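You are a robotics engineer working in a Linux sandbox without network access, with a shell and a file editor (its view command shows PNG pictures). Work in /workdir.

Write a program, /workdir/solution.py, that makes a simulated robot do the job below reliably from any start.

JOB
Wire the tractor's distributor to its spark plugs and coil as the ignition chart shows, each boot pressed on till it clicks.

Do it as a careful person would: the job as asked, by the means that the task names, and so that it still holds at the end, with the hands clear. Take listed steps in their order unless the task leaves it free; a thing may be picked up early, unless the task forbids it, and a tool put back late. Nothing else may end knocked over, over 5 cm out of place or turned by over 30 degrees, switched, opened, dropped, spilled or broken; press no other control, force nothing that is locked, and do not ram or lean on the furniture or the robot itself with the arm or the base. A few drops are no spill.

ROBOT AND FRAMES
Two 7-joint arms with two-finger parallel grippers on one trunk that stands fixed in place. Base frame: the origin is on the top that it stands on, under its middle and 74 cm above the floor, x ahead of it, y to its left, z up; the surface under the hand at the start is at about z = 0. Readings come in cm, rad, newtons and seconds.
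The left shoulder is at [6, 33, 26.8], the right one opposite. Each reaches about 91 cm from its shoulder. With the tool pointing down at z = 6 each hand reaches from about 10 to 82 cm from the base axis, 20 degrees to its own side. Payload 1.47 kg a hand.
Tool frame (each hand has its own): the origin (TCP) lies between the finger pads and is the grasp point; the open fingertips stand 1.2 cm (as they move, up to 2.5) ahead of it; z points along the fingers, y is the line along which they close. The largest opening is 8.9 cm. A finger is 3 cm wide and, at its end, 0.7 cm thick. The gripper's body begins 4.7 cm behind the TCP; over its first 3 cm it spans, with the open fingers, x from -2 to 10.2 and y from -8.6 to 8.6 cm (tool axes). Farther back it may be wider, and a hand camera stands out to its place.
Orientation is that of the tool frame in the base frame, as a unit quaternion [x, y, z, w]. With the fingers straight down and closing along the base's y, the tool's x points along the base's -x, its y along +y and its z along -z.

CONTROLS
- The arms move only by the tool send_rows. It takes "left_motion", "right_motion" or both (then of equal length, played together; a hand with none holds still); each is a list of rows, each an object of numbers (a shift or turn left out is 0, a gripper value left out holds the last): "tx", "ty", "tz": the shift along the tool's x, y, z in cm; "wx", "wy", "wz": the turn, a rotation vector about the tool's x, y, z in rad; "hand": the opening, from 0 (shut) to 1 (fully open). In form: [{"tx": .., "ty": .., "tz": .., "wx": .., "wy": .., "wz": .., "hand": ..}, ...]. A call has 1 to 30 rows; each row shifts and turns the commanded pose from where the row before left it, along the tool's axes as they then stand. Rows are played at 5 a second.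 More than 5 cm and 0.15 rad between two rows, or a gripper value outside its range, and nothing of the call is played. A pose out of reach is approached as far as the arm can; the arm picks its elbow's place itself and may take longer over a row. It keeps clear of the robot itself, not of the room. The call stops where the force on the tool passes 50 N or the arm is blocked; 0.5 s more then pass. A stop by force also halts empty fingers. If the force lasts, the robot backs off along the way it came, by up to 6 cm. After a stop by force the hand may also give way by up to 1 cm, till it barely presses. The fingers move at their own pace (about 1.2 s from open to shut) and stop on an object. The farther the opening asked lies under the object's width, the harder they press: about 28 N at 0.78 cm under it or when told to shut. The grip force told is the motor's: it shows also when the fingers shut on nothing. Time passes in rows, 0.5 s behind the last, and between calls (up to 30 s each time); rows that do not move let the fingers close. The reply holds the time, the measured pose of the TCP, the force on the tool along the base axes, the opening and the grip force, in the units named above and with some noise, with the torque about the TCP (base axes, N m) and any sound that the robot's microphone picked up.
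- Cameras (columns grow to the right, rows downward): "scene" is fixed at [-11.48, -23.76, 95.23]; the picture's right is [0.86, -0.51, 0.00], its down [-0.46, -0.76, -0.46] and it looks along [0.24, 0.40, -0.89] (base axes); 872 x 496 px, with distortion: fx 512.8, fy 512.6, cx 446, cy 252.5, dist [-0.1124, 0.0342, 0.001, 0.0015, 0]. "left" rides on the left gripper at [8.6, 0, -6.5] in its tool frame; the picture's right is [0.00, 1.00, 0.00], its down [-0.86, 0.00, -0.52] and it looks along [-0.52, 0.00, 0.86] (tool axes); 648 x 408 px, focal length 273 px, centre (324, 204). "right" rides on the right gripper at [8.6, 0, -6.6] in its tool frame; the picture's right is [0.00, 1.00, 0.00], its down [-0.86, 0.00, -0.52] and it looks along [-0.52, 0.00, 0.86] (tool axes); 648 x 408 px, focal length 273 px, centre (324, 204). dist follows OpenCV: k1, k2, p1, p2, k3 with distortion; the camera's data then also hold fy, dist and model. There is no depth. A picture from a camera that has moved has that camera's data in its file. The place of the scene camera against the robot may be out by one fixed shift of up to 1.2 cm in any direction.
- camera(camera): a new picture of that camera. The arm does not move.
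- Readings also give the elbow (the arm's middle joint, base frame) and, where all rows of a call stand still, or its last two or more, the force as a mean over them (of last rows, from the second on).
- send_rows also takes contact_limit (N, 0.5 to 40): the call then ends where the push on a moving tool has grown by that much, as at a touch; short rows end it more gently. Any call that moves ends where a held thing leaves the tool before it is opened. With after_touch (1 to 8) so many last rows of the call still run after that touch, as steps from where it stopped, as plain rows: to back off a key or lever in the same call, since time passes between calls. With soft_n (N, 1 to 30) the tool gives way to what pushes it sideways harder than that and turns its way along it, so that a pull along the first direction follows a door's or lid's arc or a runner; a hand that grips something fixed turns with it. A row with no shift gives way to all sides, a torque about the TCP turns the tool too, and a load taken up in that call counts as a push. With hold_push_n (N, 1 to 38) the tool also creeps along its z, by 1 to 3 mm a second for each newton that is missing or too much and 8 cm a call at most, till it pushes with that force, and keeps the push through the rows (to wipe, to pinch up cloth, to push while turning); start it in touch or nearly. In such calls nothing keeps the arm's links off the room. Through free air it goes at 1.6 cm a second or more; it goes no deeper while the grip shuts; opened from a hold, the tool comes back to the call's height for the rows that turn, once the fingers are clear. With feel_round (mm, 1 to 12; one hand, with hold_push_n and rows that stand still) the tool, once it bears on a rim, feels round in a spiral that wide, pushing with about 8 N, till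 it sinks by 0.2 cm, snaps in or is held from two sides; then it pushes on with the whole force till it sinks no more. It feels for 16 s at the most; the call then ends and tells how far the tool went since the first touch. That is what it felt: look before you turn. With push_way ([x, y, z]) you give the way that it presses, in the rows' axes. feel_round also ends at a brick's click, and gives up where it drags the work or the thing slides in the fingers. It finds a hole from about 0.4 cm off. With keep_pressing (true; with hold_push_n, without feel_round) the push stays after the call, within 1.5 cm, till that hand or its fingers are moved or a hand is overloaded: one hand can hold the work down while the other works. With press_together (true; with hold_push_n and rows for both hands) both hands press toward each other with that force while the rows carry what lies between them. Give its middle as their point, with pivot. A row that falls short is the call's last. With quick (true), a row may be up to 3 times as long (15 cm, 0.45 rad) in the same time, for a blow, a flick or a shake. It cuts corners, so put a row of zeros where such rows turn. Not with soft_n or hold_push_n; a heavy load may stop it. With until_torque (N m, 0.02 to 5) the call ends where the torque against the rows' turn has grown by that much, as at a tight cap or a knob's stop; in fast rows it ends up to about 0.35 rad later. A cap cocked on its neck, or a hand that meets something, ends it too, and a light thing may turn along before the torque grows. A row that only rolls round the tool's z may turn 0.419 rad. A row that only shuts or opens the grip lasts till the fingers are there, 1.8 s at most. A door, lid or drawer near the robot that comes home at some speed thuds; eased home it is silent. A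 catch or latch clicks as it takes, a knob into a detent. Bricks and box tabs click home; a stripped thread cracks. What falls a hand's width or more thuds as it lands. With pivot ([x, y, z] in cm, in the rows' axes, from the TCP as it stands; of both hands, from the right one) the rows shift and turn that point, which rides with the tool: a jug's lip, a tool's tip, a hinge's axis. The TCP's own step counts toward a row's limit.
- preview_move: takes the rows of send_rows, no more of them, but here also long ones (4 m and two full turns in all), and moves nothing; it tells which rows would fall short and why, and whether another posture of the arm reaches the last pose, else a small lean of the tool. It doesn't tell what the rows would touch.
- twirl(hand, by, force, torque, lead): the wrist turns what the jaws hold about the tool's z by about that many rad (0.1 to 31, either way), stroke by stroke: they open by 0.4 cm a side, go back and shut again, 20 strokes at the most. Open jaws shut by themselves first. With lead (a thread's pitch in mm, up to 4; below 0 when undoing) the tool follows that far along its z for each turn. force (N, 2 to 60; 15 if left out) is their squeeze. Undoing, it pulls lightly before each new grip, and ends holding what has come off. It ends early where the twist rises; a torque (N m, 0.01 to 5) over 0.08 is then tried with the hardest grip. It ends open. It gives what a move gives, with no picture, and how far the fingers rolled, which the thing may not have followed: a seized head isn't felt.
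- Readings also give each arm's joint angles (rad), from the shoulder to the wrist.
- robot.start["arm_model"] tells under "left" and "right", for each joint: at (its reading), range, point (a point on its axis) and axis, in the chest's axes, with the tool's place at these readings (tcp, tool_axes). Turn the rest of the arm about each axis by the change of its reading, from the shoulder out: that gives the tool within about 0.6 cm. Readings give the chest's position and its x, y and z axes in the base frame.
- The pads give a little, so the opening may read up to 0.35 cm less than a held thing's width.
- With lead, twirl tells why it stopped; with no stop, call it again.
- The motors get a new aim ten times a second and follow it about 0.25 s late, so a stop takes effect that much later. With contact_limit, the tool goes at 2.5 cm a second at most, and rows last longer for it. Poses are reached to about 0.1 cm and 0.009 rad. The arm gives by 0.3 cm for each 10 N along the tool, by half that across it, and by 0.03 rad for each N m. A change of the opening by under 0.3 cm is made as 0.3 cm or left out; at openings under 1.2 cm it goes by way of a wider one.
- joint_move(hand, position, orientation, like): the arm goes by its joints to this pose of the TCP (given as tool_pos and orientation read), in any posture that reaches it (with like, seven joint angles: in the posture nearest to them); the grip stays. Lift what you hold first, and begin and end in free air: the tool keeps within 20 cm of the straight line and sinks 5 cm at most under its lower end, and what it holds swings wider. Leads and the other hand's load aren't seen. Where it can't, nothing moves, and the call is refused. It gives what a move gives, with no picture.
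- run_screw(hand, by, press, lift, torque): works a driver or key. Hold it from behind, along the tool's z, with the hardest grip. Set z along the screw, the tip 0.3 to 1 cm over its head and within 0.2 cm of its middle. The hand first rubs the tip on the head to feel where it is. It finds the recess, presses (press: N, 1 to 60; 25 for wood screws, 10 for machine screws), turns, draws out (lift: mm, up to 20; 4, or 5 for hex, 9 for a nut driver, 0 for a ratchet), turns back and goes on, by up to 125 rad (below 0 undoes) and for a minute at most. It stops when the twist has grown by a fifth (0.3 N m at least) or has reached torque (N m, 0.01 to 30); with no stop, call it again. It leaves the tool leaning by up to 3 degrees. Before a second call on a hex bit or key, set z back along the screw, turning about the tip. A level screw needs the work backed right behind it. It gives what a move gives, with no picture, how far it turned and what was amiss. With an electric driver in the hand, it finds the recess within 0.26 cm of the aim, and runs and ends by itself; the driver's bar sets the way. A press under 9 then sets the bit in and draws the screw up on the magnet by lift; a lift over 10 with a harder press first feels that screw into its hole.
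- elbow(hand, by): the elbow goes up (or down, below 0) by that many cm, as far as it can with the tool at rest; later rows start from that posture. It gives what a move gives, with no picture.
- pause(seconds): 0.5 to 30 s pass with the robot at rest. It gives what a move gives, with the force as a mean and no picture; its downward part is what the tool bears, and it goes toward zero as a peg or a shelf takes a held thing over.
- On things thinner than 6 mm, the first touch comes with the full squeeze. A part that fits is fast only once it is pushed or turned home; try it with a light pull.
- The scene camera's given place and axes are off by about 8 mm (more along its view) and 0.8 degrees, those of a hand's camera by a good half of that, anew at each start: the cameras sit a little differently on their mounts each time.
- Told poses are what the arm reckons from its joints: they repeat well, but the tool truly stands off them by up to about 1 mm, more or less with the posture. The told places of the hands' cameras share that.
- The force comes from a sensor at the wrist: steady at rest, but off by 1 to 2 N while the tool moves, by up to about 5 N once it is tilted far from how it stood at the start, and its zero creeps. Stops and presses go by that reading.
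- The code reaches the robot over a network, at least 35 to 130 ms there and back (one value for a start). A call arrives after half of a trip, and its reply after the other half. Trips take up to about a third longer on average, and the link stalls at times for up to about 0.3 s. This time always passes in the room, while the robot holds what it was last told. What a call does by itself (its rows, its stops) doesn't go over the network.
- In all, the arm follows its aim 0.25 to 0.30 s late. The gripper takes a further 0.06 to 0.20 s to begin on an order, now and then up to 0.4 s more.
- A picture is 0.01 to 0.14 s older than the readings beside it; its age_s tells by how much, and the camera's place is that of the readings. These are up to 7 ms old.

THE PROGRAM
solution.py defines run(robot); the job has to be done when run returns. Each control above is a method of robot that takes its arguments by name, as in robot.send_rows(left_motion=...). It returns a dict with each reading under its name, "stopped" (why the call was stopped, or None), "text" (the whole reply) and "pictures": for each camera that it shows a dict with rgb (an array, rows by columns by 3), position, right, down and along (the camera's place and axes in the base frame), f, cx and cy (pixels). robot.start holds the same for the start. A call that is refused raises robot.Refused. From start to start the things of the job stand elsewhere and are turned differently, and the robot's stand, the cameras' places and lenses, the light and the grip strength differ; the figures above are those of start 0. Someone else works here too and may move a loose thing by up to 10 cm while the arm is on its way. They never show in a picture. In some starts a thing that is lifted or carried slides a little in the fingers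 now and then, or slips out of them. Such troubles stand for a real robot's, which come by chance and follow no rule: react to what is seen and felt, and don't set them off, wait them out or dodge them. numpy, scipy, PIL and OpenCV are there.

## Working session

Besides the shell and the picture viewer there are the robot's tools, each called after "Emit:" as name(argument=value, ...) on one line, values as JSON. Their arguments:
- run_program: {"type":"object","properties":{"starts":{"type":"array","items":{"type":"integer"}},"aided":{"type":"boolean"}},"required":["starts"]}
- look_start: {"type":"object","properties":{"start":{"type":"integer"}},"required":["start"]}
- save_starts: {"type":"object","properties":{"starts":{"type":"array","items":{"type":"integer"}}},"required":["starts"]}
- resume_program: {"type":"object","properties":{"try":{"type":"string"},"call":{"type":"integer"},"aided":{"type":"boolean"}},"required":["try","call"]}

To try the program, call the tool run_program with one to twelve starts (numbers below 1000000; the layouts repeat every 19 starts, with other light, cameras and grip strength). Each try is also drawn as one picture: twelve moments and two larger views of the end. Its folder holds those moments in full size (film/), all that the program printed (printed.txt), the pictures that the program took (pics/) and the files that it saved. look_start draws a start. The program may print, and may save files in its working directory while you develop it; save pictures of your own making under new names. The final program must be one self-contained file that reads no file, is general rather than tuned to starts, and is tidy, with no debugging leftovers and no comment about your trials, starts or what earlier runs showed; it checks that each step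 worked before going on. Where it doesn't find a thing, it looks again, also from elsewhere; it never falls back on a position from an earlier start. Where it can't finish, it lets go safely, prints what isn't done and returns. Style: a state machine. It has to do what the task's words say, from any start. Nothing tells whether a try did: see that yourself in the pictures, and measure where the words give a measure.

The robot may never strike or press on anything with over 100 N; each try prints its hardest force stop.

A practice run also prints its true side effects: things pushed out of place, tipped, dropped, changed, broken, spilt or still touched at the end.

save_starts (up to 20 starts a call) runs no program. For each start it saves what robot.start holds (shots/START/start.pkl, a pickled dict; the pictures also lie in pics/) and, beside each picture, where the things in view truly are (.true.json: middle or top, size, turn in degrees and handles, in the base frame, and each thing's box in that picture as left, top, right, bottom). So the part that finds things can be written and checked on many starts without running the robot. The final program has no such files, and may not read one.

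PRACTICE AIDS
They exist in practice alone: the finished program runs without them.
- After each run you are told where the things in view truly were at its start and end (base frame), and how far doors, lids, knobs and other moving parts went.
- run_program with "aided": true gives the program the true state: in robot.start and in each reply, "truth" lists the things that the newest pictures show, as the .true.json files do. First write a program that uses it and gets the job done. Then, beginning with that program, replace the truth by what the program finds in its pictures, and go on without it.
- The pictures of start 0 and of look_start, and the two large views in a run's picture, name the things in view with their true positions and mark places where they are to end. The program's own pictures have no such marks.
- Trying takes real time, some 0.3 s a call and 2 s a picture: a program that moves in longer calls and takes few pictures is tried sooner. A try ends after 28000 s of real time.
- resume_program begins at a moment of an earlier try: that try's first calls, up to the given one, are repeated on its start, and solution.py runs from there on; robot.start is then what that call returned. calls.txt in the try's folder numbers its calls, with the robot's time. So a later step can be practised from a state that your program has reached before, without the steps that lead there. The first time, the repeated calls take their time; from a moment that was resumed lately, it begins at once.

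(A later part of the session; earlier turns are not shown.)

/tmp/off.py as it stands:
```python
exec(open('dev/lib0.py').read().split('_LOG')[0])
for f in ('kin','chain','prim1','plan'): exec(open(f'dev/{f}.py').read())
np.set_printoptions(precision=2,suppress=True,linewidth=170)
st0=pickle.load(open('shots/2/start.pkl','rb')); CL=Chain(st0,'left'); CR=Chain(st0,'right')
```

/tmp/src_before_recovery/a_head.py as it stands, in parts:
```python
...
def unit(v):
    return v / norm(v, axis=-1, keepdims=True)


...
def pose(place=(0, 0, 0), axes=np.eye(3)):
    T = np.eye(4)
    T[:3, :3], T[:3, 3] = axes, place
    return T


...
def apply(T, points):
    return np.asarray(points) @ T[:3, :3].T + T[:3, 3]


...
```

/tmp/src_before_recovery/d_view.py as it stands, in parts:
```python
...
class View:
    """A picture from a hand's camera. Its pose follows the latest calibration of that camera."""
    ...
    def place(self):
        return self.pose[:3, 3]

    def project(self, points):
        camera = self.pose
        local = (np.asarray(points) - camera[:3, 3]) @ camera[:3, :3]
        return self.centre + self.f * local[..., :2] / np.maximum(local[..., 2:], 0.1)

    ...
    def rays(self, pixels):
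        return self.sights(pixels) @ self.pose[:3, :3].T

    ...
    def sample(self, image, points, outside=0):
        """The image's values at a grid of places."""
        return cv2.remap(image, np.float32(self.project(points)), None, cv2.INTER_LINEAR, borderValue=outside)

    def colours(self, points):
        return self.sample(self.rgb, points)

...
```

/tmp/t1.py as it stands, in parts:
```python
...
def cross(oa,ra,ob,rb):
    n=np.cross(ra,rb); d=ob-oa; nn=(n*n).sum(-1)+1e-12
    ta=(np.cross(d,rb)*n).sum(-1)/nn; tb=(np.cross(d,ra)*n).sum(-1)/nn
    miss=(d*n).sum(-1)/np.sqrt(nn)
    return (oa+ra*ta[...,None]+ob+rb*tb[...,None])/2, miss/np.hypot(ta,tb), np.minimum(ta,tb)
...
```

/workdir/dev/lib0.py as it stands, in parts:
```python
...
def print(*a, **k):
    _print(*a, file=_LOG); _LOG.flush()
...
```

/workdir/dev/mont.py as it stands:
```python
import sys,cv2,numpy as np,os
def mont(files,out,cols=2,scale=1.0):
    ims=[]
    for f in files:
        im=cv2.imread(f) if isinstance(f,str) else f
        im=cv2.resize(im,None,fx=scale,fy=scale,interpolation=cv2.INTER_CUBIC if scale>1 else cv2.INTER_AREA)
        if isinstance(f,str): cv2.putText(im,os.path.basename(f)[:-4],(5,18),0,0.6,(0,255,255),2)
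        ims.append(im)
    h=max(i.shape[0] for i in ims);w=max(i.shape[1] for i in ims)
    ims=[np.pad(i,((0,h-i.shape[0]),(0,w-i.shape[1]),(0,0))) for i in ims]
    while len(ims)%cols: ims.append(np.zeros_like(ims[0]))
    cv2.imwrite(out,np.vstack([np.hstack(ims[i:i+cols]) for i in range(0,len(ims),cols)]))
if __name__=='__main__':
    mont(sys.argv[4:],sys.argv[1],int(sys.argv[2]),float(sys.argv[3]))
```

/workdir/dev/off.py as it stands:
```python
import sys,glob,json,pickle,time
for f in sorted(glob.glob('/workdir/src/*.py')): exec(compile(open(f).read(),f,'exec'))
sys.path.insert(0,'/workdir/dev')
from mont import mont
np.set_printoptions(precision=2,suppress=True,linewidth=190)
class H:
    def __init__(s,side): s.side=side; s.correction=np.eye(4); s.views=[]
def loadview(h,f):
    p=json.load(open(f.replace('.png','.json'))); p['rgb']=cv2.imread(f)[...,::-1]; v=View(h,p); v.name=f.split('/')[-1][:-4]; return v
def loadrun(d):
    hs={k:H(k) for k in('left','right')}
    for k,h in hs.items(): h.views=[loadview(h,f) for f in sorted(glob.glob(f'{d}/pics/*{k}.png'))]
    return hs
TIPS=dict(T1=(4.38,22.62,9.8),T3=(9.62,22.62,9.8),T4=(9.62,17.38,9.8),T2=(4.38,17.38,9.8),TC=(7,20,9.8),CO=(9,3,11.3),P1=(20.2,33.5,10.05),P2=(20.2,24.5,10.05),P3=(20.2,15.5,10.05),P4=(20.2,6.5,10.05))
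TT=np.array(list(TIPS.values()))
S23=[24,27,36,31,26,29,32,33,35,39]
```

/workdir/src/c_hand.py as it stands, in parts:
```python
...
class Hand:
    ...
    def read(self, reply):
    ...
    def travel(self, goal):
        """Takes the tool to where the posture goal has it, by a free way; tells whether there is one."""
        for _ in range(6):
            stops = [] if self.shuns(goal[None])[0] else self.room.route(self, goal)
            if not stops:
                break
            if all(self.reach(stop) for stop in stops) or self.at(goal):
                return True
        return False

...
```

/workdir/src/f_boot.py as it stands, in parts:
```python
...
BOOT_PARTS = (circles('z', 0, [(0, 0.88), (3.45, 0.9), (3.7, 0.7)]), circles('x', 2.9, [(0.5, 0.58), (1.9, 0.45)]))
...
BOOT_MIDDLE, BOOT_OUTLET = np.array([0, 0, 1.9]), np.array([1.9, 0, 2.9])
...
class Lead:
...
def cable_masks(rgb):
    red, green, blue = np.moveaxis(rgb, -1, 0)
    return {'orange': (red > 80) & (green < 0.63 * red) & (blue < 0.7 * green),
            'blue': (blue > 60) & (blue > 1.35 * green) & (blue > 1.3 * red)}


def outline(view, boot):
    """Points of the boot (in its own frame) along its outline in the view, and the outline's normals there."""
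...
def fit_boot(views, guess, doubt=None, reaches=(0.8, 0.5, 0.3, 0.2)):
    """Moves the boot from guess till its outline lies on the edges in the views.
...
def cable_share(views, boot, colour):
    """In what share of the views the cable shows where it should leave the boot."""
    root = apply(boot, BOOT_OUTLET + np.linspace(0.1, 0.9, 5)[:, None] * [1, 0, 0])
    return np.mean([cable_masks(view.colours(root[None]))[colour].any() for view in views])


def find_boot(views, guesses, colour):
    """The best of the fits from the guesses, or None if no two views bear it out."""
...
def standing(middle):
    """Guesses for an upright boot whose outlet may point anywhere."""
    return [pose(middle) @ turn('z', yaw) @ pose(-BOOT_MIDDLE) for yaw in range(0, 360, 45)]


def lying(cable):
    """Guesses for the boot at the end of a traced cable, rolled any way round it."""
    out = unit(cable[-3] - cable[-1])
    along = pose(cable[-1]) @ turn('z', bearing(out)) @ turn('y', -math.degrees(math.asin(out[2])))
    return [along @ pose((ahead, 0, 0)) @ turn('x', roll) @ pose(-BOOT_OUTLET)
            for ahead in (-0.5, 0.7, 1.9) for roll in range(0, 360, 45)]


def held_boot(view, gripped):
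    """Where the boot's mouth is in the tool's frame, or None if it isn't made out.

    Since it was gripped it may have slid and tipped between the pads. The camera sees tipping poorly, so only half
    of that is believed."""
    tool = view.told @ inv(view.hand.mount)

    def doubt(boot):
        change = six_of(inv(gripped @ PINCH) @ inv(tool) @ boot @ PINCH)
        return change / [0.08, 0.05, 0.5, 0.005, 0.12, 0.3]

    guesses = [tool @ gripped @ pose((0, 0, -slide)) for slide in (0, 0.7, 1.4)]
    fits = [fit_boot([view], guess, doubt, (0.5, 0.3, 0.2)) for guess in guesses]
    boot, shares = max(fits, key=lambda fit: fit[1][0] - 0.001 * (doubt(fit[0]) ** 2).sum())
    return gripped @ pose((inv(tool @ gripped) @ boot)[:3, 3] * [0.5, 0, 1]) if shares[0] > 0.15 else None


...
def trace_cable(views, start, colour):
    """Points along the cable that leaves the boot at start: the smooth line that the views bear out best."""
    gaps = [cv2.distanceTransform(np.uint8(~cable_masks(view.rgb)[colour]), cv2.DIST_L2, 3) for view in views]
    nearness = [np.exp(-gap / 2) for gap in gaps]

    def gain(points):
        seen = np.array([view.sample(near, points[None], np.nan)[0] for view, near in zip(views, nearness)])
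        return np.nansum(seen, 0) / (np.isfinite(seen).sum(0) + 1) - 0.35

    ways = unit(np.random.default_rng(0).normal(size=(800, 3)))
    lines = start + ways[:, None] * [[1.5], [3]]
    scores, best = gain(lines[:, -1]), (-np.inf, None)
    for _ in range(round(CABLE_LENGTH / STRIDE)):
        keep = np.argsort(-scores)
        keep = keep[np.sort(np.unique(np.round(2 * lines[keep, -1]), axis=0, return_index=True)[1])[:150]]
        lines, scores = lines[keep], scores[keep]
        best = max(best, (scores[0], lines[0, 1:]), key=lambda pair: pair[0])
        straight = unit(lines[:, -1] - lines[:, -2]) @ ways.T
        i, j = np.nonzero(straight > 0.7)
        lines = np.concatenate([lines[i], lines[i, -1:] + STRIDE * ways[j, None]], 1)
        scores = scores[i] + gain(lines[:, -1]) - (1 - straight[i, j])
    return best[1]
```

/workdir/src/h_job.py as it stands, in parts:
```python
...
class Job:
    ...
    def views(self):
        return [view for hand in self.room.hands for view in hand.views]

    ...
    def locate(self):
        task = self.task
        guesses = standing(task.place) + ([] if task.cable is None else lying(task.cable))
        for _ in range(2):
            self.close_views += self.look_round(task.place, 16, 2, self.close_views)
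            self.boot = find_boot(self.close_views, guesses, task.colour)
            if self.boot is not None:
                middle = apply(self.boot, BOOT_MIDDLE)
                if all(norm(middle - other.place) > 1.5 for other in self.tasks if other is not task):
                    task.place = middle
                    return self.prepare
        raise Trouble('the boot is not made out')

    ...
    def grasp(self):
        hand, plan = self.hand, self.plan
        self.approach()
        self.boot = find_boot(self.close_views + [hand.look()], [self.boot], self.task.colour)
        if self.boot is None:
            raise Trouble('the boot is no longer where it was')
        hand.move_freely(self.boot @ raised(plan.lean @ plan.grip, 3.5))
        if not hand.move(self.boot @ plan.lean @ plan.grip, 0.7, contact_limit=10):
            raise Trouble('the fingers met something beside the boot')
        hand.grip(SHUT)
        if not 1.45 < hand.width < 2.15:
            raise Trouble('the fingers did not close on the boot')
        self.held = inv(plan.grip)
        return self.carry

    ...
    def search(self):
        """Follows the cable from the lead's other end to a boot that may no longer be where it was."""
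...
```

```bash
cd /workdir && python3 dev/rec.py 'runs/035*' | sed 's/the fingers //g; s/there is //g; s/the boot is //g' | cut -c1-700
```

```text
runs/035_start75
 plug 4 frac 0.17 at [ 7.22 -9.12 13.39] PUT_#68 SEAR#73 n23 n24 [true 2.8,-5.9,1.9 y-17.0 t4] f- f+ !prepare:no way to the terminal SEAR#103 n23 n24 PINC#115 R:t0 TOW#121 SEAR#130 n24 n23 [true 2.5,-13.3,2.7 y-4.0 t0] f- f- !locate:not made out SEAR#160 n24 n24 PINC#173 R:t0 !pinch:did not close on the c [true 2.5,-13.3,2.7 y-4.0 t0] f+ L:a0 OK
 tower 3 frac 0.82 at [14.4 22.57 17. ] PUT_#238 SEAR#248 n23 n24 [true 36.6,40.7,2.1 y-135.0 t33] f+ L:a15 OK
 tower 2 frac 0.89 at [ 4.32 17.38 17.02] PUT_#359 SEAR#364 n24 n23 [true 7.4,17.0,8.9 y28.0 t60] f- f- !locate:not made out SEAR#392 n24 n24 PINC#405 L:a0 TOW#412 SEAR#423 n24 n23 [true 36.1,48.4,1.4 y164.0 t96] f+ !prepare:no way to the terminal SEAR#446 n24 n24 PINC#460 L:a0 TOW#467 SEAR#475 n24 n23 [true 35.7,50.1,1.3 y-180.0 t90] f+ !prepare:no way to the terminal [true 35.7,50.1,1.3 y-180.0 t90] f+ L:t15 OK
 tower 1 frac 0.45 at [26.56 34.9 16.97] PUT_#546 SEAR#556 n24 n24 [true 31.6,59.7,2.8 y-127.0 t17] f+ L:a25 OK
 the coil !grasp:met something beside t SEAR#637 n23 n23 [true 1.9,-16.0,2.7 y0.0 t0] f+ R:t15 !grasp:met something beside t SEAR#669 n24 n23 PINC#682 R:a0 !pinch:did not close on the c SEAR#698 n24 n23 [true 1.9,-16.0,2.7 y0.0 t0] f+ R:t15 !grasp:met something beside t SEAR#729 n23 n23 [true 2.4,-13.6,2.7 y-1.0 t0] f- f- !locate:not made out SEAR#759 n23 n23 PINC#772 R:a0 TOW#778 SEAR#786 n24 n24 [true 2.2,-14.3,2.7 y3.0 t0] f- f- !locate:not made out SEAR#815 n24 n24 PINC#828 R:t0 !pinch:did not close on the c SEAR#846 n24 n24 [true 2.2,-14.3,2.7 y3.0 t0] f- f- !locate:not made out SEAR#872 n24 n23 PINC#885 L:a0 TOW#891 SEAR#899 n23 n23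 [true 35.7,50.1,1.3 y-179.0 t90] f+ !prepare:no way t
runs/035_start76
 plug 4 frac 0.00 at [ 1.42 -10.06 8.73] PUT_#67 SEAR#73 n24 n24 [true 1.8,-11.4,2.7 y6.0 t0] f+ R:t0 OK
 plug 3 frac 1.00 at [20.1 15.45 14.95] PUT_#197 SEAR#205 n24 n24 [true 21.8,20.0,8.0 y59.0 t33] f- f- !locate:not made out SEAR#229 n24 n24 PINC#242 L:a0 !pinch:did not close on the c SEAR#257 n24 n24 [true 21.8,20.0,8.0 y59.0 t33] f- f- !locate:not made out [true 21.8,20.0,8.0 y59.0 t33] f+ L:a0 OK
 tower 2 frac 0.00 at [33.37 53.42 8.77] PUT_#335 SEAR#342 n23 n24 [true 34.7,51.7,2.9 y-122.0 t24] f- f- !locate:not made out SEAR#372 n24 n24 PINC#385 L:a0 TOW#392 SEAR#404 n24 n24 [true 37.2,50.1,2.7 y-127.0 t28] f- f+ L:t15 OK
 plug 1 frac 1.00 at [20.03 33.46 14.99] PUT_#485 SEAR#490 n23 n24 [true 15.9,34.5,4.9 y55.0 t36] f+ !prepare:no way to the terminal SEAR#507 n23 n24 PINC#522 L:t0 !pinch:did not close on the c SEAR#538 n24 n24 [true 15.9,34.5,4.9 y55.0 t36] f+ !prepare:no way to the terminal [true 15.9,34.5,4.9 y55.0 t36] f+ R:t0 OK
 the centre tower frac 0.22 at [26.98 -7.32 17.11] PUT_#615 SEAR#622 n24 n24 [true 36.8,-9.9,2.2 y165.0 t26] f+ R:t25 OK
 plug 3 !pinch:did not close on the c SEAR#704 n24 n24 [true 21.8,19.9,8.0 y59.0 t33] f- f- !locate:not made out SEAR#737 n24 n24 PINC#750 L:a0 !pinch:did not close on the c SEAR#766 n24 n24 [true 21.8,19.9,8.0 y60.0 t33] f- f- !locate:not made out SEAR#795 n24 n24 PINC#808 L:a0 !pinch:did not close on the c SEAR#823 n24 n24 [true 15.9,34.5,4.9 y55.0 t36] f+ !prepare:no way to the terminal SEAR#843 n24 n24 PINC#859 L:a0 TOW#865 SEAR#877 n23 n23 [true 4.4,60.4,1.9 y-16.0 t4] f+ L:a0 !grasp:met something beside t SEAR#908 n23 n24 PINC#921 L:a0 TOW#929 SEAR#940 n24 n23 [true 2.2,63.8,1.9 y-7.0 t4] f+ L:a0 OK
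 plug 3 !pinch:did not close on the c INSP#1054
runs/035_start77
 tower 4 frac 0.50 at [19.98 5.58 17.12] PUT_#110 SEAR#115 n24 n24 [true 34.1,-18.9,2.7 y121.0 t22] f+ R:t15 OK
 tower 3 frac 0.82 at [13.31 23.8 17.14] PUT_#220 SEAR#231 n23 n24 [true 35.6,41.6,2.1 y-129.0 t31] f+ L:a15 OK
 the centre tower frac 0.44 at [20.38 1.84 17.21] PUT_#487 SEAR#493 n24 n24 [true 35.7,-12.3,2.2 y155.0 t25] f+ R:t25 !grasp:met something beside t SEAR#529 n24 n24 PINC#541 R:a0 TOW#546 SEAR#553 n24 n24 [true 36.0,-12.3,2.2 y153.0 t25] f+ R:t25 !grasp:met something beside t SEAR#590 n24 n24 PINC#602 R:a0 TOW#608 SEAR#616 n24 n24 [true 33.8,-14.6,2.9 y148.0 t22] f+ R:t25 OK
runs/035_start78
 tower 3 frac 0.11 at [33.44 40.78 15.14] PUT_#182 SEAR#193 n23 n24 [true 38.0,40.5,2.1 y-133.0 t30] f+ L:a25 OK
 tower 2 frac 0.78 at [13.07 17.74 17.13] PUT_#304 SEAR#318 n24 n24 [true 30.5,50.6,1.4 y-48.0 t80] f+ !prepare:no way to the terminal SEAR#341 n24 n24 PINC#354 L:a0 TOW#361 SEAR#369 n24 n24 [true 30.2,50.3,1.4 y-47.0 t82] f+ !prepare:no way to the terminal SEAR#392 n24 n24 PINC#405 L:a0 TOW#412 SEAR#420 n24 n24 [true 30.4,50.4,1.2 y-46.0 t89] f+ !prepare:no way to the terminal [true 30.4,50.4,1.2 y-46.0 t89] f+ L:a0 OK
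 the coil frac 0.00 at [ 1.56 -16.11 8.74] PUT_#540 SEAR#548 n24 n23 [true 1.6,-17.8,2.7 y6.0 t0] f+ R:t0 OK
 tower 2 !prepare:no way to the terminal SEAR#691 n24 n24 PINC#704 L:a0 TOW#712 SEAR#720 n24 n24 [true 30.7,49.9,1.3 y-19.0 t90] f+ !prepare:no way to the terminal SEAR#743 n24 n24 PINC#756 L:a0 TOW#763 SEAR#771 n24 n24 [true 30.7,50.3,1.3 y-23.0 t90] f+ !prepare:no way to the terminal SEAR#795 n24 n24 PINC#808 L:a0 TOW#814 SEAR#822 n24 n24 [true 29.0,50.3,1.3 y-20.0 t90] f+ !prepare:no way to the terminal SEAR#844 n24 n24 PINC#857 L:a15 TOW#866 SEAR#874 n24 n24 [true 28.8,49.9,1.3 y-16.0 t90] f+ !prepare:no way to the terminal INSP#896
```

```bash
cd /workdir && cat > /tmp/t31.py <<'E'
exec(open('/workdir/dev/off.py').read())
def unpack(ps):
    vs=[]
    for v in ps:
        h=H(v['side']); h.correction=v['correction']; T=v['told']
        vs.append(View(h,dict(rgb=cv2.imdecode(v['rgb'],1),f=v['f'],cx=v['centre'][0],cy=v['centre'][1],position=T[:3,3],right=T[:3,0],down=T[:3,1],along=T[:3,2])))
    return vs
def load(run): return pickle.load(open(glob.glob('/workdir/runs/%s/search.pkl'%run)[0],'rb'))
def crop(v,p,r=70,z=2,marks=(),boot=None):
    u=v.project(p); im=np.uint8(255*(v.rgb[...,::-1]/255)**0.7); M=np.array([[z,0,z*(r-u[0])],[0,z,z*(r-u[1])]])
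    im=cv2.warpAffine(im,M,(2*r*z,2*r*z),flags=cv2.INTER_CUBIC)
    f=lambda q: tuple(np.int32(M@np.r_[q,1]).tolist())
    for m in marks: cv2.circle(im,f(v.project(m)),2,(0,255,0),-1)
    if boot is not None:
        for q in v.project(apply(boot,outline(v,boot)[0])): cv2.circle(im,f(q),1,(255,255,0),-1)
    return im
E
cat > /tmp/t32.py <<'E'
exec(open('/tmp/t31.py').read())
rows=[]
for run,idx in [('035_start75',3),('035_start76',2),('035_start76',7)]:
    d=load(run); 
    if idx in(3,2): print([(i,len(f['views']),f['truth'][0]) for i,f in enumerate(d['finds'])][:14])
    f=d['finds'][idx]; vs=unpack(f['views']); c=f['cable']; p=np.array(f['truth'][0])
    rough=[fit_boot(vs,g,reaches=(1,0.5,0.3)) for g in standing(p)+lying(c)]
    b,sh=max(rough,key=lambda r:np.sort(r[1])[-3:].mean()+0.3*cable_share(vs,r[0],f['colour'])); b,sh=fit_boot(vs,b,reaches=(0.3,0.2,0.2))
    print(run,f['truth'],apply(b,(0.5,0,1.9)),sh,cable_share(vs,b,f['colour']),c[-1])
    rows.append(np.hstack([crop(v,p,marks=c,boot=b) for v in (vs*2)[:4]]))
cv2.imwrite('/workdir/v/a.png',np.vstack(rows))
E
python3 /tmp/t32.py; grep -A9 "pinch" runs/035_start76/log.txt | grep -v "trace\|withdraw\|choose\|search" | head -24 | cut -c1-160
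```

```text
[(0, 4, [2.8, -5.9, 1.9]), (1, 5, [2.8, -5.9, 1.9]), (2, 4, [2.5, -13.3, 2.7]), (3, 5, [2.5, -13.3, 2.7]), (4, 4, [36.6, 40.7, 2.1]), (5, 4, [7.4, 17.0, 8.9]), (6, 6, [7.4, 17.0, 8.9]), (7, 4, [36.1, 48.4, 1.4]), (8, 4, [35.7, 50.1, 1.3]), (9, 4, [31.6, 59.7, 2.8]), (10, 3, [1.9, -16.0, 2.7]), (11, 3, [1.9, -16.0, 2.7]), (12, 4, [2.4, -13.6, 2.7]), (13, 5, [2.4, -13.6, 2.7])]
035_start75 ([2.5, -13.3, 2.7], -4.0, 0) [  2.41 -13.29   2.73] [0.83 0.92 1.   0.92 0.8 ] 1.0 [  4.03 -13.65   3.85]
[(0, 4, [1.8, -11.4, 2.7]), (1, 4, [21.8, 20.0, 8.0]), (2, 6, [21.8, 20.0, 8.0]), (3, 4, [21.8, 20.0, 8.0]), (4, 6, [21.8, 20.0, 8.0]), (5, 4, [34.7, 51.7, 2.9]), (6, 6, [34.7, 51.7, 2.9]), (7, 4, [37.2, 50.1, 2.7]), (8, 6, [37.2, 50.1, 2.7]), (9, 3, [15.9, 34.5, 4.9]), (10, 3, [15.9, 34.5, 4.9]), (11, 4, [36.8, -9.9, 2.2]), (12, 4, [21.8, 19.9, 8.0]), (13, 6, [21.8, 19.9, 8.0])]
035_start76 ([21.8, 20.0, 8.0], 59.0, 33) [21.67 20.    8.  ] [0.86 0.64 0.43 0.72 0.45 0.07] 1.0 [26.39 16.83  7.48]
035_start76 ([37.2, 50.1, 2.7], -127.0, 28) [37.15 50.11  2.73] [0.9  0.77 0.8  0.96] 1.0 [36.76 48.96  4.78]
#242 t=340 pinch plug 3
     plan left away tilt 0 lean 0 outlet 0 psi 85..0 mid [24. 46. 17.]
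   #248 send_rows touch heard None
   TROUBLE the fingers did not close on the cable
--
#385 t=550 pinch tower 2
     plan left away tilt 0 lean 0 outlet -115 psi -95..-115 mid [29. 43. 11.]
#392 t=566 tow tower 2
#396 t=571 let_go tower 2
--
#522 t=748 pinch plug 1
     plan left toward tilt 0 lean 0 outlet 0 psi -174..-180 mid [15. 53. 17.]
   #528 send_rows touch heard None
   TROUBLE the fingers did not close on the cable
--
#689 t=978 pinch plug 3
     plan left away tilt 0 lean 0 outlet 0 psi 90..0 mid [24. 45. 17.]
   #695 send_rows touch heard None
   TROUBLE the fingers did not close on the cable
--
#750 t=1062 pinch plug 3
     plan left away tilt 0 lean 0 outlet 0 psi 57..0 mid [22. 44. 17.]
   #757 send_rows touch heard None
   TROUBLE the fingers did not close on the cable
```

View /workdir/v/a.png

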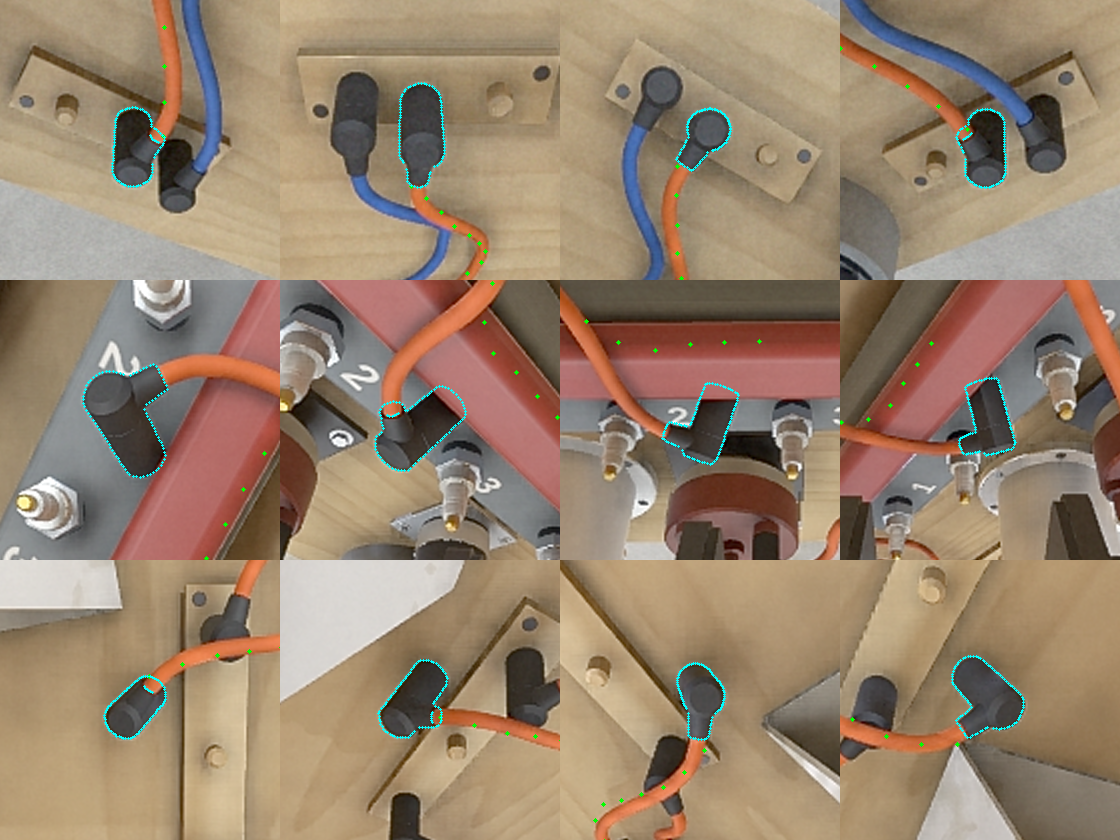

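```bash
cd /workdir && cat > /tmp/t33.py <<'E'
exec(open('/tmp/t31.py').read())
d=load('035_start76'); t=[t for t in d['traces'] if t['name']=='plug 3'][1]; vs=unpack(t['views']); ims=[]
for v in vs:
    im=np.uint8(v.rgb[...,::-1]).copy(); im[cable_masks(v.rgb)['orange']]=(0,255,255)
    for q in v.project(t['cable']): cv2.circle(im,tuple(np.int32(q).tolist()),2,(0,160,0),-1)
    ims.append(cv2.resize(im,(486,306),interpolation=cv2.INTER_AREA))
cv2.imwrite('v/a.png',np.vstack([np.hstack(ims[:3]),np.hstack(ims[3:6])]))
for v in vs: print(v.colours(np.array([[[26.3,20,7.3],[25.5,20,8],[27,20,6.5],[32.3,44,3.9]]]))[0].round().tolist())
E
python3 /tmp/t33.py
```

```text
[[123.0, 41.0, 18.0], [132.0, 59.0, 53.0], [150.0, 60.0, 32.0], [145.0, 102.0, 64.0]]
[[0.0, 0.0, 0.0], [0.0, 0.0, 0.0], [0.0, 0.0, 0.0], [0.0, 0.0, 0.0]]
[[160.0, 63.0, 36.0], [137.0, 54.0, 43.0], [104.0, 29.0, 10.0], [189.0, 113.0, 66.0]]
[[140.0, 47.0, 34.0], [150.0, 62.0, 53.0], [97.0, 65.0, 38.0], [131.0, 94.0, 60.0]]
[[125.0, 41.0, 29.0], [155.0, 74.0, 68.0], [49.0, 31.0, 12.0], [0.0, 0.0, 0.0]]
[[110.0, 36.0, 22.0], [160.0, 92.0, 90.0], [46.0, 37.0, 25.0], [0.0, 0.0, 0.0]]
```

View /workdir/v/a.png

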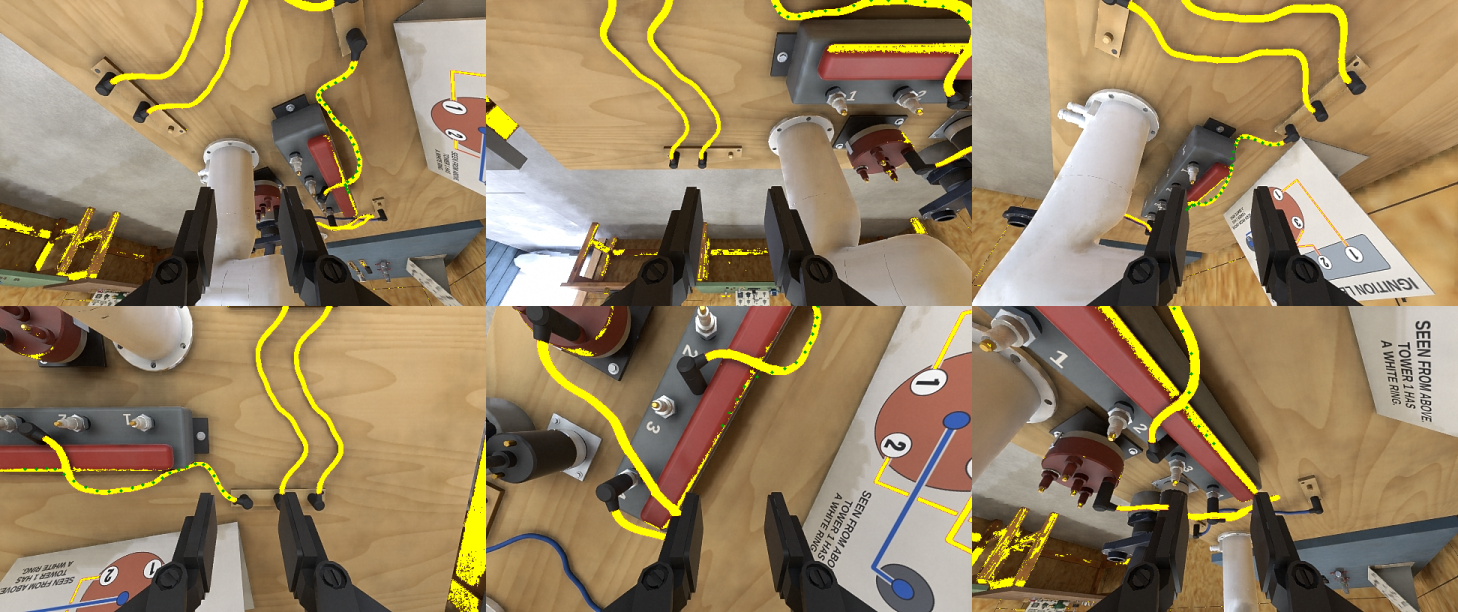

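```bash
cd /workdir && cat > /tmp/t34.py <<'E'
exec(open('/tmp/t31.py').read())
for d in sorted(glob.glob('runs/031*'))[:12]+sorted(glob.glob('runs/035*')):
    hs=loadrun(d); out=d[-2:]
    for side in('left','right'):
        vs=hs[side].views[1:11]; cab=[];rail=[]
        for v in vs:
            m=cable_masks(v.rgb)['orange']; yy,xx=np.nonzero(cv2.erode(np.uint8(m),np.ones((2,2)))); 
            if not len(xx): continue
            r=v.rays(np.c_[xx,yy]); P=v.place+r*((7-v.place[2])/np.minimum(r[:,2],-0.01))[:,None]; Q=v.place+r*((1-v.place[2])/np.minimum(r[:,2],-0.01))[:,None]
            israil=(P[:,0]>22)&(P[:,0]<29)&(P[:,1]>6)&(P[:,1]<33)&(np.abs(Q[:,1]-20)<17); iscab=(Q[:,0]>5)&(Q[:,0]<30)&((np.abs(Q[:,1]-53)<8)|(np.abs(Q[:,1]+9)<5))&~((np.abs(P[:,1]-20)<19))
            c=v.rgb[yy,xx]; c=np.c_[c,c[:,0]/(v.black/0.45)]; cab.append(c[iscab]); rail.append(c[israil])
        f=lambda c: 'n%5d R%s G/R%s'%(len(c),np.percentile(c[:,3],[10,50,90]),np.percentile(c[:,1]/c[:,0],[10,50,90])) if len(c) else '-'
        out+=' | '+f(np.concatenate(cab))+' ; '+f(np.concatenate(rail)) if side=='left' else ''
    print(out)
E
python3 /tmp/t34.py
```

```text
bash:  8524 Killed                     python3 /tmp/t34.py
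```

```bash
cd /workdir && free -m | head -2; sed -i "s|hs=loadrun(d); out=d\[-2:\]|hs={'left':H('left')}; hs['left'].views=[loadview(hs['left'],f) for f in sorted(glob.glob(d+'/pics/*left.png'))[:11]]; out=d[-2:]|; s|for side in('left','right')|for side in('left',)|" /tmp/t34.py && python3 /tmp/t34.py
```

```text
               total        used        free      shared  buff/cache   available
Mem:            3984         244        3839          13          50        3740
51 | n13040 R[0.85 1.06 1.25] G/R[0.39 0.45 0.55] ; n  304 R[0.67 0.76 0.82] G/R[0.31 0.35 0.47]
52 | n12657 R[0.86 1.07 1.26] G/R[0.4  0.45 0.55] ; n  285 R[0.65 0.69 0.79] G/R[0.3  0.32 0.57]
53 | n12294 R[0.85 1.04 1.2 ] G/R[0.42 0.47 0.57] ; n  292 R[0.65 0.71 0.81] G/R[0.32 0.37 0.49]
54 | n12082 R[0.83 1.06 1.27] G/R[0.39 0.45 0.52] ; n  862 R[0.64 0.72 0.81] G/R[0.31 0.34 0.4 ]
55 | n13281 R[0.85 1.08 1.27] G/R[0.38 0.44 0.52] ; n 2109 R[0.68 0.81 0.86] G/R[0.31 0.33 0.38]
56 | n12663 R[0.83 1.06 1.24] G/R[0.4  0.46 0.54] ; n  409 R[0.66 0.72 0.84] G/R[0.33 0.36 0.48]
57 | n13244 R[0.81 1.05 1.23] G/R[0.38 0.44 0.54] ; n 2280 R[0.65 0.75 0.81] G/R[0.31 0.33 0.42]
58 | n13135 R[0.85 1.04 1.2 ] G/R[0.4  0.46 0.56] ; n    5 R[0.7  0.71 0.89] G/R[0.31 0.32 0.46]
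59 | n13072 R[0.81 1.04 1.21] G/R[0.39 0.45 0.55] ; n 2640 R[0.65 0.74 0.79] G/R[0.32 0.35 0.41]
60 | n13234 R[0.82 1.04 1.21] G/R[0.39 0.45 0.54] ; n  408 R[0.65 0.69 0.81] G/R[0.32 0.34 0.45]
61 | n13869 R[0.82 1.06 1.24] G/R[0.39 0.45 0.54] ; n 5673 R[0.69 0.77 0.88] G/R[0.31 0.34 0.39]
62 | n12152 R[0.85 1.06 1.25] G/R[0.4  0.45 0.54] ; n   51 R[0.62 0.7  0.79] G/R[0.31 0.34 0.38]
75 | n13616 R[0.81 1.05 1.24] G/R[0.38 0.43 0.52] ; n  552 R[0.61 0.69 0.8 ] G/R[0.3  0.33 0.44]
76 | n13174 R[0.79 1.03 1.24] G/R[0.38 0.44 0.52] ; n  497 R[0.63 0.7  0.75] G/R[0.32 0.34 0.36]
77 | n12469 R[0.87 1.09 1.26] G/R[0.4  0.45 0.55] ; n  607 R[0.68 0.77 0.86] G/R[0.31 0.34 0.42]
78 | n11777 R[0.85 1.08 1.27] G/R[0.41 0.46 0.53] ; n  295 R[0.64 0.7  0.81] G/R[0.32 0.35 0.4 ]
```

```bash
cd /workdir && python3 - <<'E'
p='src/f_boot.py'; s=open(p).read()
s=s.replace('''    gaps = [cv2.distanceTransform(np.uint8(~cable_masks(view.rgb)[colour]), cv2.DIST_L2, 3) for view in views]
    nearness = [np.exp(-gap / 2) for gap in gaps]
''','''    def nearness(rgb):
        red_paint = rgb[..., 1] < 0.38 * rgb[..., 0]
        mask = cv2.medianBlur(np.uint8(cable_masks(rgb)[colour] & ~red_paint), 3)
        return np.exp(-cv2.distanceTransform(1 - mask, cv2.DIST_L2, 3) / 2)

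    maps = [nearness(view.rgb) for view in views]
''').replace("for view, near in zip(views, nearness)","for view, near in zip(views, maps)")
open(p,'w').write(s)
E
cat > /tmp/t35.py <<'E'
exec(open('/tmp/t31.py').read())
for run in sys.argv[1:]:
    d=load(run); seen=set()
    for t in d['traces']:
        key=tuple(np.round(t['truth'][0]))
        if len(t['views'])<6 or key in seen: continue
        seen.add(key); vs=unpack(t['views']); c=trace_cable(vs,t['start'],t['colour']); p=np.array(t['truth'][0])
        fs=[f for f in d['finds'] if f['cable'] is not None and np.array_equal(f['cable'],t['cable'])]
        line='%s %s n%d end %.1f (was %.1f) true %s t%s'%(run[-2:],t['name'][-7:],len(c),norm(c[-1]-p),norm(t['cable'][-1]-p),p,t['truth'][2])
        for f in fs[:1]:
            t0=time.time(); place=c[-1]+unit(c[-1]-c[-3])*1.9; cv=unpack(f['views']); b=find_boot(cv,standing(place)+lying(c),t['colour'])
            line+=' | %d views %s %.0fs'%(len(cv),None if b is None else '%.2f t%.0f'%(norm(apply(b,(0.5,0,1.9))-p),np.degrees(np.arccos(b[2,2]))),time.time()-t0)
        print(line)
E
python3 /tmp/t35.py 035_start75 035_start76 035_start77 035_start78
```

```text
75 plug 4 n23 end 2.1 (was 1.3) true [ 2.8 -5.9  1.9] t4 | 4 views None 1s
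75 plug 4 n23 end 2.2 (was 1.9) true [  2.5 -13.3   2.7] t0 | 4 views None 1s
75 tower 3 n24 end 30.8 (was 2.1) true [36.6 40.7  2.1] t33 | 4 views None 1s
75 tower 2 n24 end 8.9 (was 2.6) true [ 7.4 17.   8.9] t60 | 4 views None 1s
75 tower 2 n24 end 1.9 (was 2.0) true [36.1 48.4  1.4] t96 | 4 views 0.09 t95 1s
75 tower 2 n24 end 1.9 (was 2.1) true [35.7 50.1  1.3] t90 | 4 views 0.14 t91 1s
75 tower 1 n24 end 2.0 (was 2.0) true [31.6 59.7  2.8] t17 | 4 views 0.20 t17 1s
75 he coil n23 end 2.3 (was 2.3) true [  1.9 -16.    2.7] t0 | 3 views 0.05 t0 0s
75 plug 4 n23 end 2.0 (was 2.0) true [  2.4 -13.6   2.7] t0 | 4 views None 1s
75 tower 2 n23 end 2.7 (was 2.0) true [38.6 43.7  1.3] t90 | 4 views 0.07 t90 1s
75 tower 2 n24 end 1.8 (was 2.1) true [30.1 50.2  1.3] t90 | 4 views 0.16 t90 1s
76 plug 4 n24 end 2.1 (was 1.3) true [  1.8 -11.4   2.7] t0 | 4 views None 1s
76 plug 3 n23 end 2.6 (was 5.6) true [21.8 20.   8. ] t33 | 4 views None 1s
76 tower 2 n24 end 2.2 (was 3.1) true [34.7 51.7  2.9] t24 | 4 views 0.12 t23 1s
76 tower 2 n24 end 2.0 (was 2.4) true [37.2 50.1  2.7] t28 | 4 views 0.06 t28 1s
76 plug 1 n24 end 1.3 (was 1.4) true [15.9 34.5  4.9] t36 | 3 views 0.15 t36 0s
76 e tower n24 end 2.1 (was 2.1) true [36.8 -9.9  2.2] t26 | 4 views 0.17 t26 1s
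76 plug 1 n24 end 2.3 (was 2.2) true [ 4.4 60.4  1.9] t4 | 4 views 0.14 t5 1s
76 plug 1 n23 end 2.3 (was 2.2) true [ 2.2 63.8  1.9] t4 | 4 views 0.15 t4 1s
77 tower 4 n24 end 1.5 (was 1.9) true [ 34.1 -18.9   2.7] t22 | 4 views 0.10 t22 1s
77 tower 3 n24 end 29.6 (was 2.9) true [35.6 41.6  2.1] t31 | 4 views None 0s
77 e tower n24 end 1.9 (was 1.9) true [ 35.7 -12.3   2.2] t25 | 4 views 0.05 t25 1s
77 e tower n24 end 2.4 (was 2.4) true [ 33.8 -14.6   2.9] t22 | 4 views 0.12 t21 1s
78 tower 3 n24 end 2.8 (was 2.1) true [38.  40.5  2.1] t30 | 4 views None 0s
78 tower 2 n24 end 1.5 (was 1.5) true [30.5 50.6  1.4] t80 | 4 views 0.14 t81 1s
78 tower 2 n24 end 1.6 (was 1.7) true [30.2 50.3  1.4] t82 | 4 views 0.14 t82 1s
78 he coil n23 end 2.3 (was 2.3) true [  1.6 -17.8   2.7] t0 | 4 views 0.16 t0 1s
78 tower 2 n24 end 1.4 (was 1.7) true [28.9 50.2  1.3] t90 | 4 views 0.09 t89 1s
78 tower 2 n24 end 2.3 (was 1.9) true [30.7 49.9  1.3] t90 | 4 views None 1s
```

```bash
cd /workdir && cat > /tmp/t33.py <<'E'
exec(open('/tmp/t31.py').read())
d=load(sys.argv[1]); t=[t for t in d['traces'] if t['name']==sys.argv[2]][int(sys.argv[3])]; vs=unpack(t['views']); ims=[]
c=trace_cable(vs,t['start'],t['colour']); print(t['start'],c[::3].tolist())
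for v in vs:
    im=np.uint8(v.rgb[...,::-1]).copy(); im[cv2.medianBlur(np.uint8(cable_masks(v.rgb)['orange']&(v.rgb[...,1]>0.38*v.rgb[...,0])),3)>0]=(0,255,255)
    for q in v.project(c): cv2.circle(im,tuple(np.int32(q).tolist()),3,(0,130,0),-1)
    ims.append(cv2.resize(im,(486,306),interpolation=cv2.INTER_AREA))
cv2.imwrite('v/a.png',np.vstack([np.hstack(ims[:3]),np.hstack(ims[3:6])]))
E
python3 /tmp/t33.py 035_start75 "tower 3" 1 | sed 's/\(\.[0-9]\)[0-9]*/\1/g'
```

```text
[20.1 15.5  9.7] [[21.1, 18.1, 10.6], [24.9, 19.9, 9.3], [27.8, 22.6, 7.7], [28.2, 26.6, 5.9], [27.1, 26.6, 1.8], [26.2, 23.3, -0.7], [25.5, 19.2, -2.4], [24.4, 15.9, -5.2]]
```

View /workdir/v/a.png

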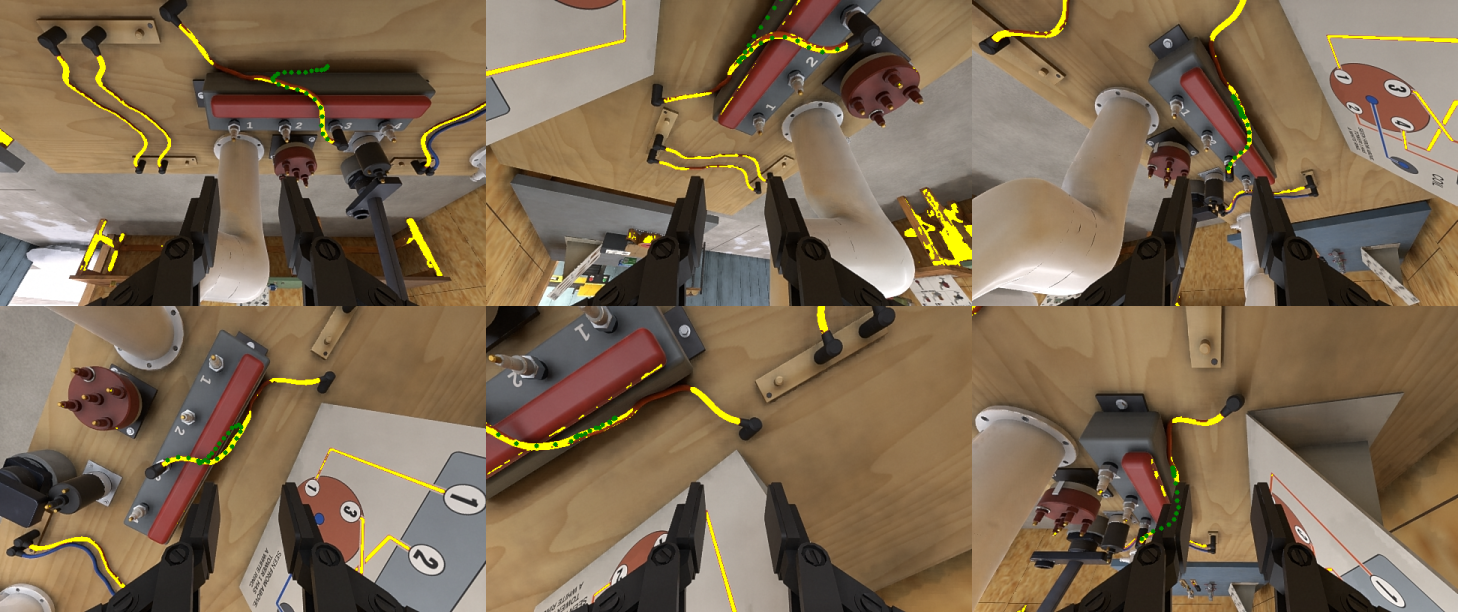

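```bash
cd /workdir && python3 - <<'E'
p='src/f_boot.py'; s=open(p).read()
a=s.index("    def nearness(rgb):"); b=s.index("    def gain(points):")
s=s[:a]+'''    def nearness(mask):
        return np.exp(-cv2.distanceTransform(np.uint8(~mask), cv2.DIST_L2, 3) / 2)

    maps = []
    for view in views:
        cable, like_red_paint = cable_masks(view.rgb)[colour], view.rgb[..., 1] < 0.38 * view.rgb[..., 0]
        maps.append(0.65 * nearness(cable) + 0.35 * nearness(cable & ~like_red_paint))

'''+s[b:]
s=s.replace("(np.isfinite(seen).sum(0) + 1) - 0.35","(np.isfinite(seen).sum(0) + 1) - 0.3 - (points[:, 2] < -0.3)")
a=s.index("def lying(cable):"); b=s.index("def held_boot")
s=s[:a]+'''def lying(views, cable, colour):
    """Guesses for the boot at the end of a traced cable: of many poses at random, those that cover most black and
    have the cable at their outlet."""
    chance, count = np.random.default_rng(0), 20000
    out = unit(cable[-3] - cable[-1])
    x = unit(out + chance.normal(0, 0.35, (count, 3)))
    y = unit(np.cross(x, chance.normal(size=(count, 3))))
    axes = np.stack([x, y, np.cross(x, y)], 2)
    outlets = cable[-1] + chance.uniform(-2, 2.5, (count, 1)) * out + chance.normal(0, 0.3, (count, 3))
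    body = np.concatenate(BOOT_PARTS)[::5] * [0.9, 0.8, 1] - BOOT_OUTLET
    body, root = (outlets[:, None] + part @ axes.transpose(0, 2, 1) for part in (body, np.outer([0.3, 0.8], [1, 0, 0])))
    scores = sum(view.sample(np.float32(view.value < view.black), body).mean(1)
                 + 0.4 * view.sample(np.float32(cable_masks(view.rgb)[colour]), root).mean(1) for view in views)
    return [pose(outlets[i], axes[i]) @ pose(-BOOT_OUTLET) for i in np.argsort(-scores)[:8]]


'''+s[b:]
open(p,'w').write(s)
E
sed -i "s/standing(place)+lying(c)/lying(cv,c,t['colour'])/" /tmp/t35.py; python3 /tmp/t35.py 035_start75 035_start76 035_start77 035_start78
```

```text
75 plug 4 n23 end 1.8 (was 1.3) true [ 2.8 -5.9  1.9] t4 | 4 views 0.12 t3 0s
75 plug 4 n23 end 2.2 (was 1.9) true [  2.5 -13.3   2.7] t0 | 4 views None 0s
75 tower 3 n23 end 2.4 (was 2.1) true [36.6 40.7  2.1] t33 | 4 views 0.14 t33 0s
75 tower 2 n23 end 2.8 (was 2.6) true [ 7.4 17.   8.9] t60 | 4 views None 0s
75 tower 2 n24 end 1.9 (was 2.0) true [36.1 48.4  1.4] t96 | 4 views 0.09 t95 0s
75 tower 2 n24 end 2.0 (was 2.1) true [35.7 50.1  1.3] t90 | 4 views 0.14 t90 0s
75 tower 1 n24 end 2.6 (was 2.0) true [31.6 59.7  2.8] t17 | 4 views 0.20 t17 0s
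75 he coil n23 end 2.3 (was 2.3) true [  1.9 -16.    2.7] t0 | 3 views 0.05 t1 0s
75 plug 4 n23 end 2.1 (was 2.0) true [  2.4 -13.6   2.7] t0 | 4 views 0.04 t0 0s
75 tower 2 n24 end 2.0 (was 2.0) true [38.6 43.7  1.3] t90 | 4 views 0.06 t92 0s
75 tower 2 n24 end 2.0 (was 2.1) true [30.1 50.2  1.3] t90 | 4 views 0.16 t90 0s
76 plug 4 n24 end 2.1 (was 1.3) true [  1.8 -11.4   2.7] t0 | 4 views 0.08 t0 0s
76 plug 3 n23 end 2.6 (was 5.6) true [21.8 20.   8. ] t33 | 4 views 0.45 t15 0s
76 tower 2 n24 end 2.2 (was 3.1) true [34.7 51.7  2.9] t24 | 4 views 0.12 t23 0s
76 tower 2 n24 end 1.4 (was 2.4) true [37.2 50.1  2.7] t28 | 4 views 0.06 t28 0s
76 plug 1 n24 end 1.4 (was 1.4) true [15.9 34.5  4.9] t36 | 3 views 0.15 t36 0s
76 e tower n24 end 2.1 (was 2.1) true [36.8 -9.9  2.2] t26 | 4 views 0.17 t26 0s
76 plug 1 n24 end 2.3 (was 2.2) true [ 4.4 60.4  1.9] t4 | 4 views 0.14 t5 0s
76 plug 1 n23 end 2.2 (was 2.2) true [ 2.2 63.8  1.9] t4 | 4 views 0.15 t4 0s
77 tower 4 n24 end 1.6 (was 1.9) true [ 34.1 -18.9   2.7] t22 | 4 views 0.10 t22 0s
77 tower 3 n24 end 2.9 (was 2.9) true [35.6 41.6  2.1] t31 | 4 views 0.13 t31 0s
77 e tower n24 end 1.9 (was 1.9) true [ 35.7 -12.3   2.2] t25 | 4 views 0.05 t25 0s
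77 e tower n24 end 2.4 (was 2.4) true [ 33.8 -14.6   2.9] t22 | 4 views 0.12 t21 0s
78 tower 3 n24 end 2.1 (was 2.1) true [38.  40.5  2.1] t30 | 4 views 0.17 t30 0s
78 tower 2 n24 end 1.5 (was 1.5) true [30.5 50.6  1.4] t80 | 4 views 0.14 t81 0s
78 tower 2 n24 end 1.5 (was 1.7) true [30.2 50.3  1.4] t82 | 4 views 0.13 t82 0s
78 he coil n24 end 1.1 (was 2.3) true [  1.6 -17.8   2.7] t0 | 4 views 0.16 t0 0s
78 tower 2 n24 end 1.7 (was 1.7) true [28.9 50.2  1.3] t90 | 4 views 0.09 t89 0s
78 tower 2 n24 end 1.7 (was 1.9) true [30.7 49.9  1.3] t90 | 4 views 0.10 t90 0s
```

```bash
cd /workdir && cat > /tmp/t36.py <<'E'
exec(open('/tmp/t31.py').read())
f=load('035_start75')['finds'][2]; vs=unpack(f['views']); c=f['cable']; print(c[-3:])
for g in lying(vs,c,'orange')+standing(np.array([2.2,-13.3,2.9]))[:1]:
    b,sh=fit_boot(vs,g,reaches=(1,0.5,0.3)); print(apply(g,BOOT_MIDDLE),g[:3,2],g[:3,0],'->',apply(b,BOOT_MIDDLE),b[:3,2],sh,cable_share(vs,b,'orange'))
E
python3 /tmp/t36.py
```

```text
[[  6.49 -12.23   2.9 ]
 [  5.24 -12.97   3.26]
 [  4.03 -13.65   3.85]]
[  2.16 -14.16   2.89] [-0.12  0.9   0.42] [ 0.92 -0.06  0.38] -> [  1.96 -14.2    3.17] [-0.03  0.81  0.59] [0.51 0.3  0.46 0.22] 1.0
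[  2.11 -14.61   3.07] [-0.24  0.92  0.3 ] [0.96 0.18 0.23] -> [  1.91 -14.38   3.69] [-0.01  0.98  0.19] [0.31 0.24 0.39 0.36] 1.0
[  1.68 -14.43   2.69] [ 0.24  0.91 -0.34] [ 0.82 -0.    0.58] -> [  1.87 -14.27   3.39] [ 0.1   0.97 -0.22] [0.15 0.27 0.41 0.15] 1.0
[  2.03 -14.19   3.61] [ 0.08  0.95 -0.3 ] [ 1.   -0.06  0.07] -> [  1.87 -14.32   4.09] [ 0.    0.98 -0.22] [0.38 0.37 0.41 0.38] 1.0
[  1.92 -14.74   3.1 ] [-0.1   0.81  0.57] [ 0.98  0.19 -0.1 ] -> [  1.89 -14.35   3.68] [0.01 0.98 0.2 ] [0.33 0.24 0.35 0.35] 1.0
[  1.87 -14.63   3.84] [-0.04  0.99  0.16] [ 0.99  0.06 -0.12] -> [  1.92 -14.4    3.85] [-0.03  1.    0.04] [0.33 0.26 0.35 0.36] 1.0
[  1.96 -14.72   3.82] [0.   0.79 0.62] [ 0.97  0.14 -0.18] -> [  1.9  -14.38   3.78] [-0.01  0.99  0.11] [0.35 0.25 0.33 0.36] 1.0
[  2.08 -13.87   2.86] [-0.09  0.48  0.87] [ 0.99 -0.03  0.11] -> [  1.91 -13.25   2.75] [0.01 0.   1.  ] [0.78 0.91 0.99 0.93] 1.0
[  2.2 -13.3   2.9] [0. 0. 1.] [1. 0. 0.] -> [  1.9  -13.25   2.75] [ 0.01 -0.    1.  ] [0.81 0.92 1.   0.92] 1.0
```

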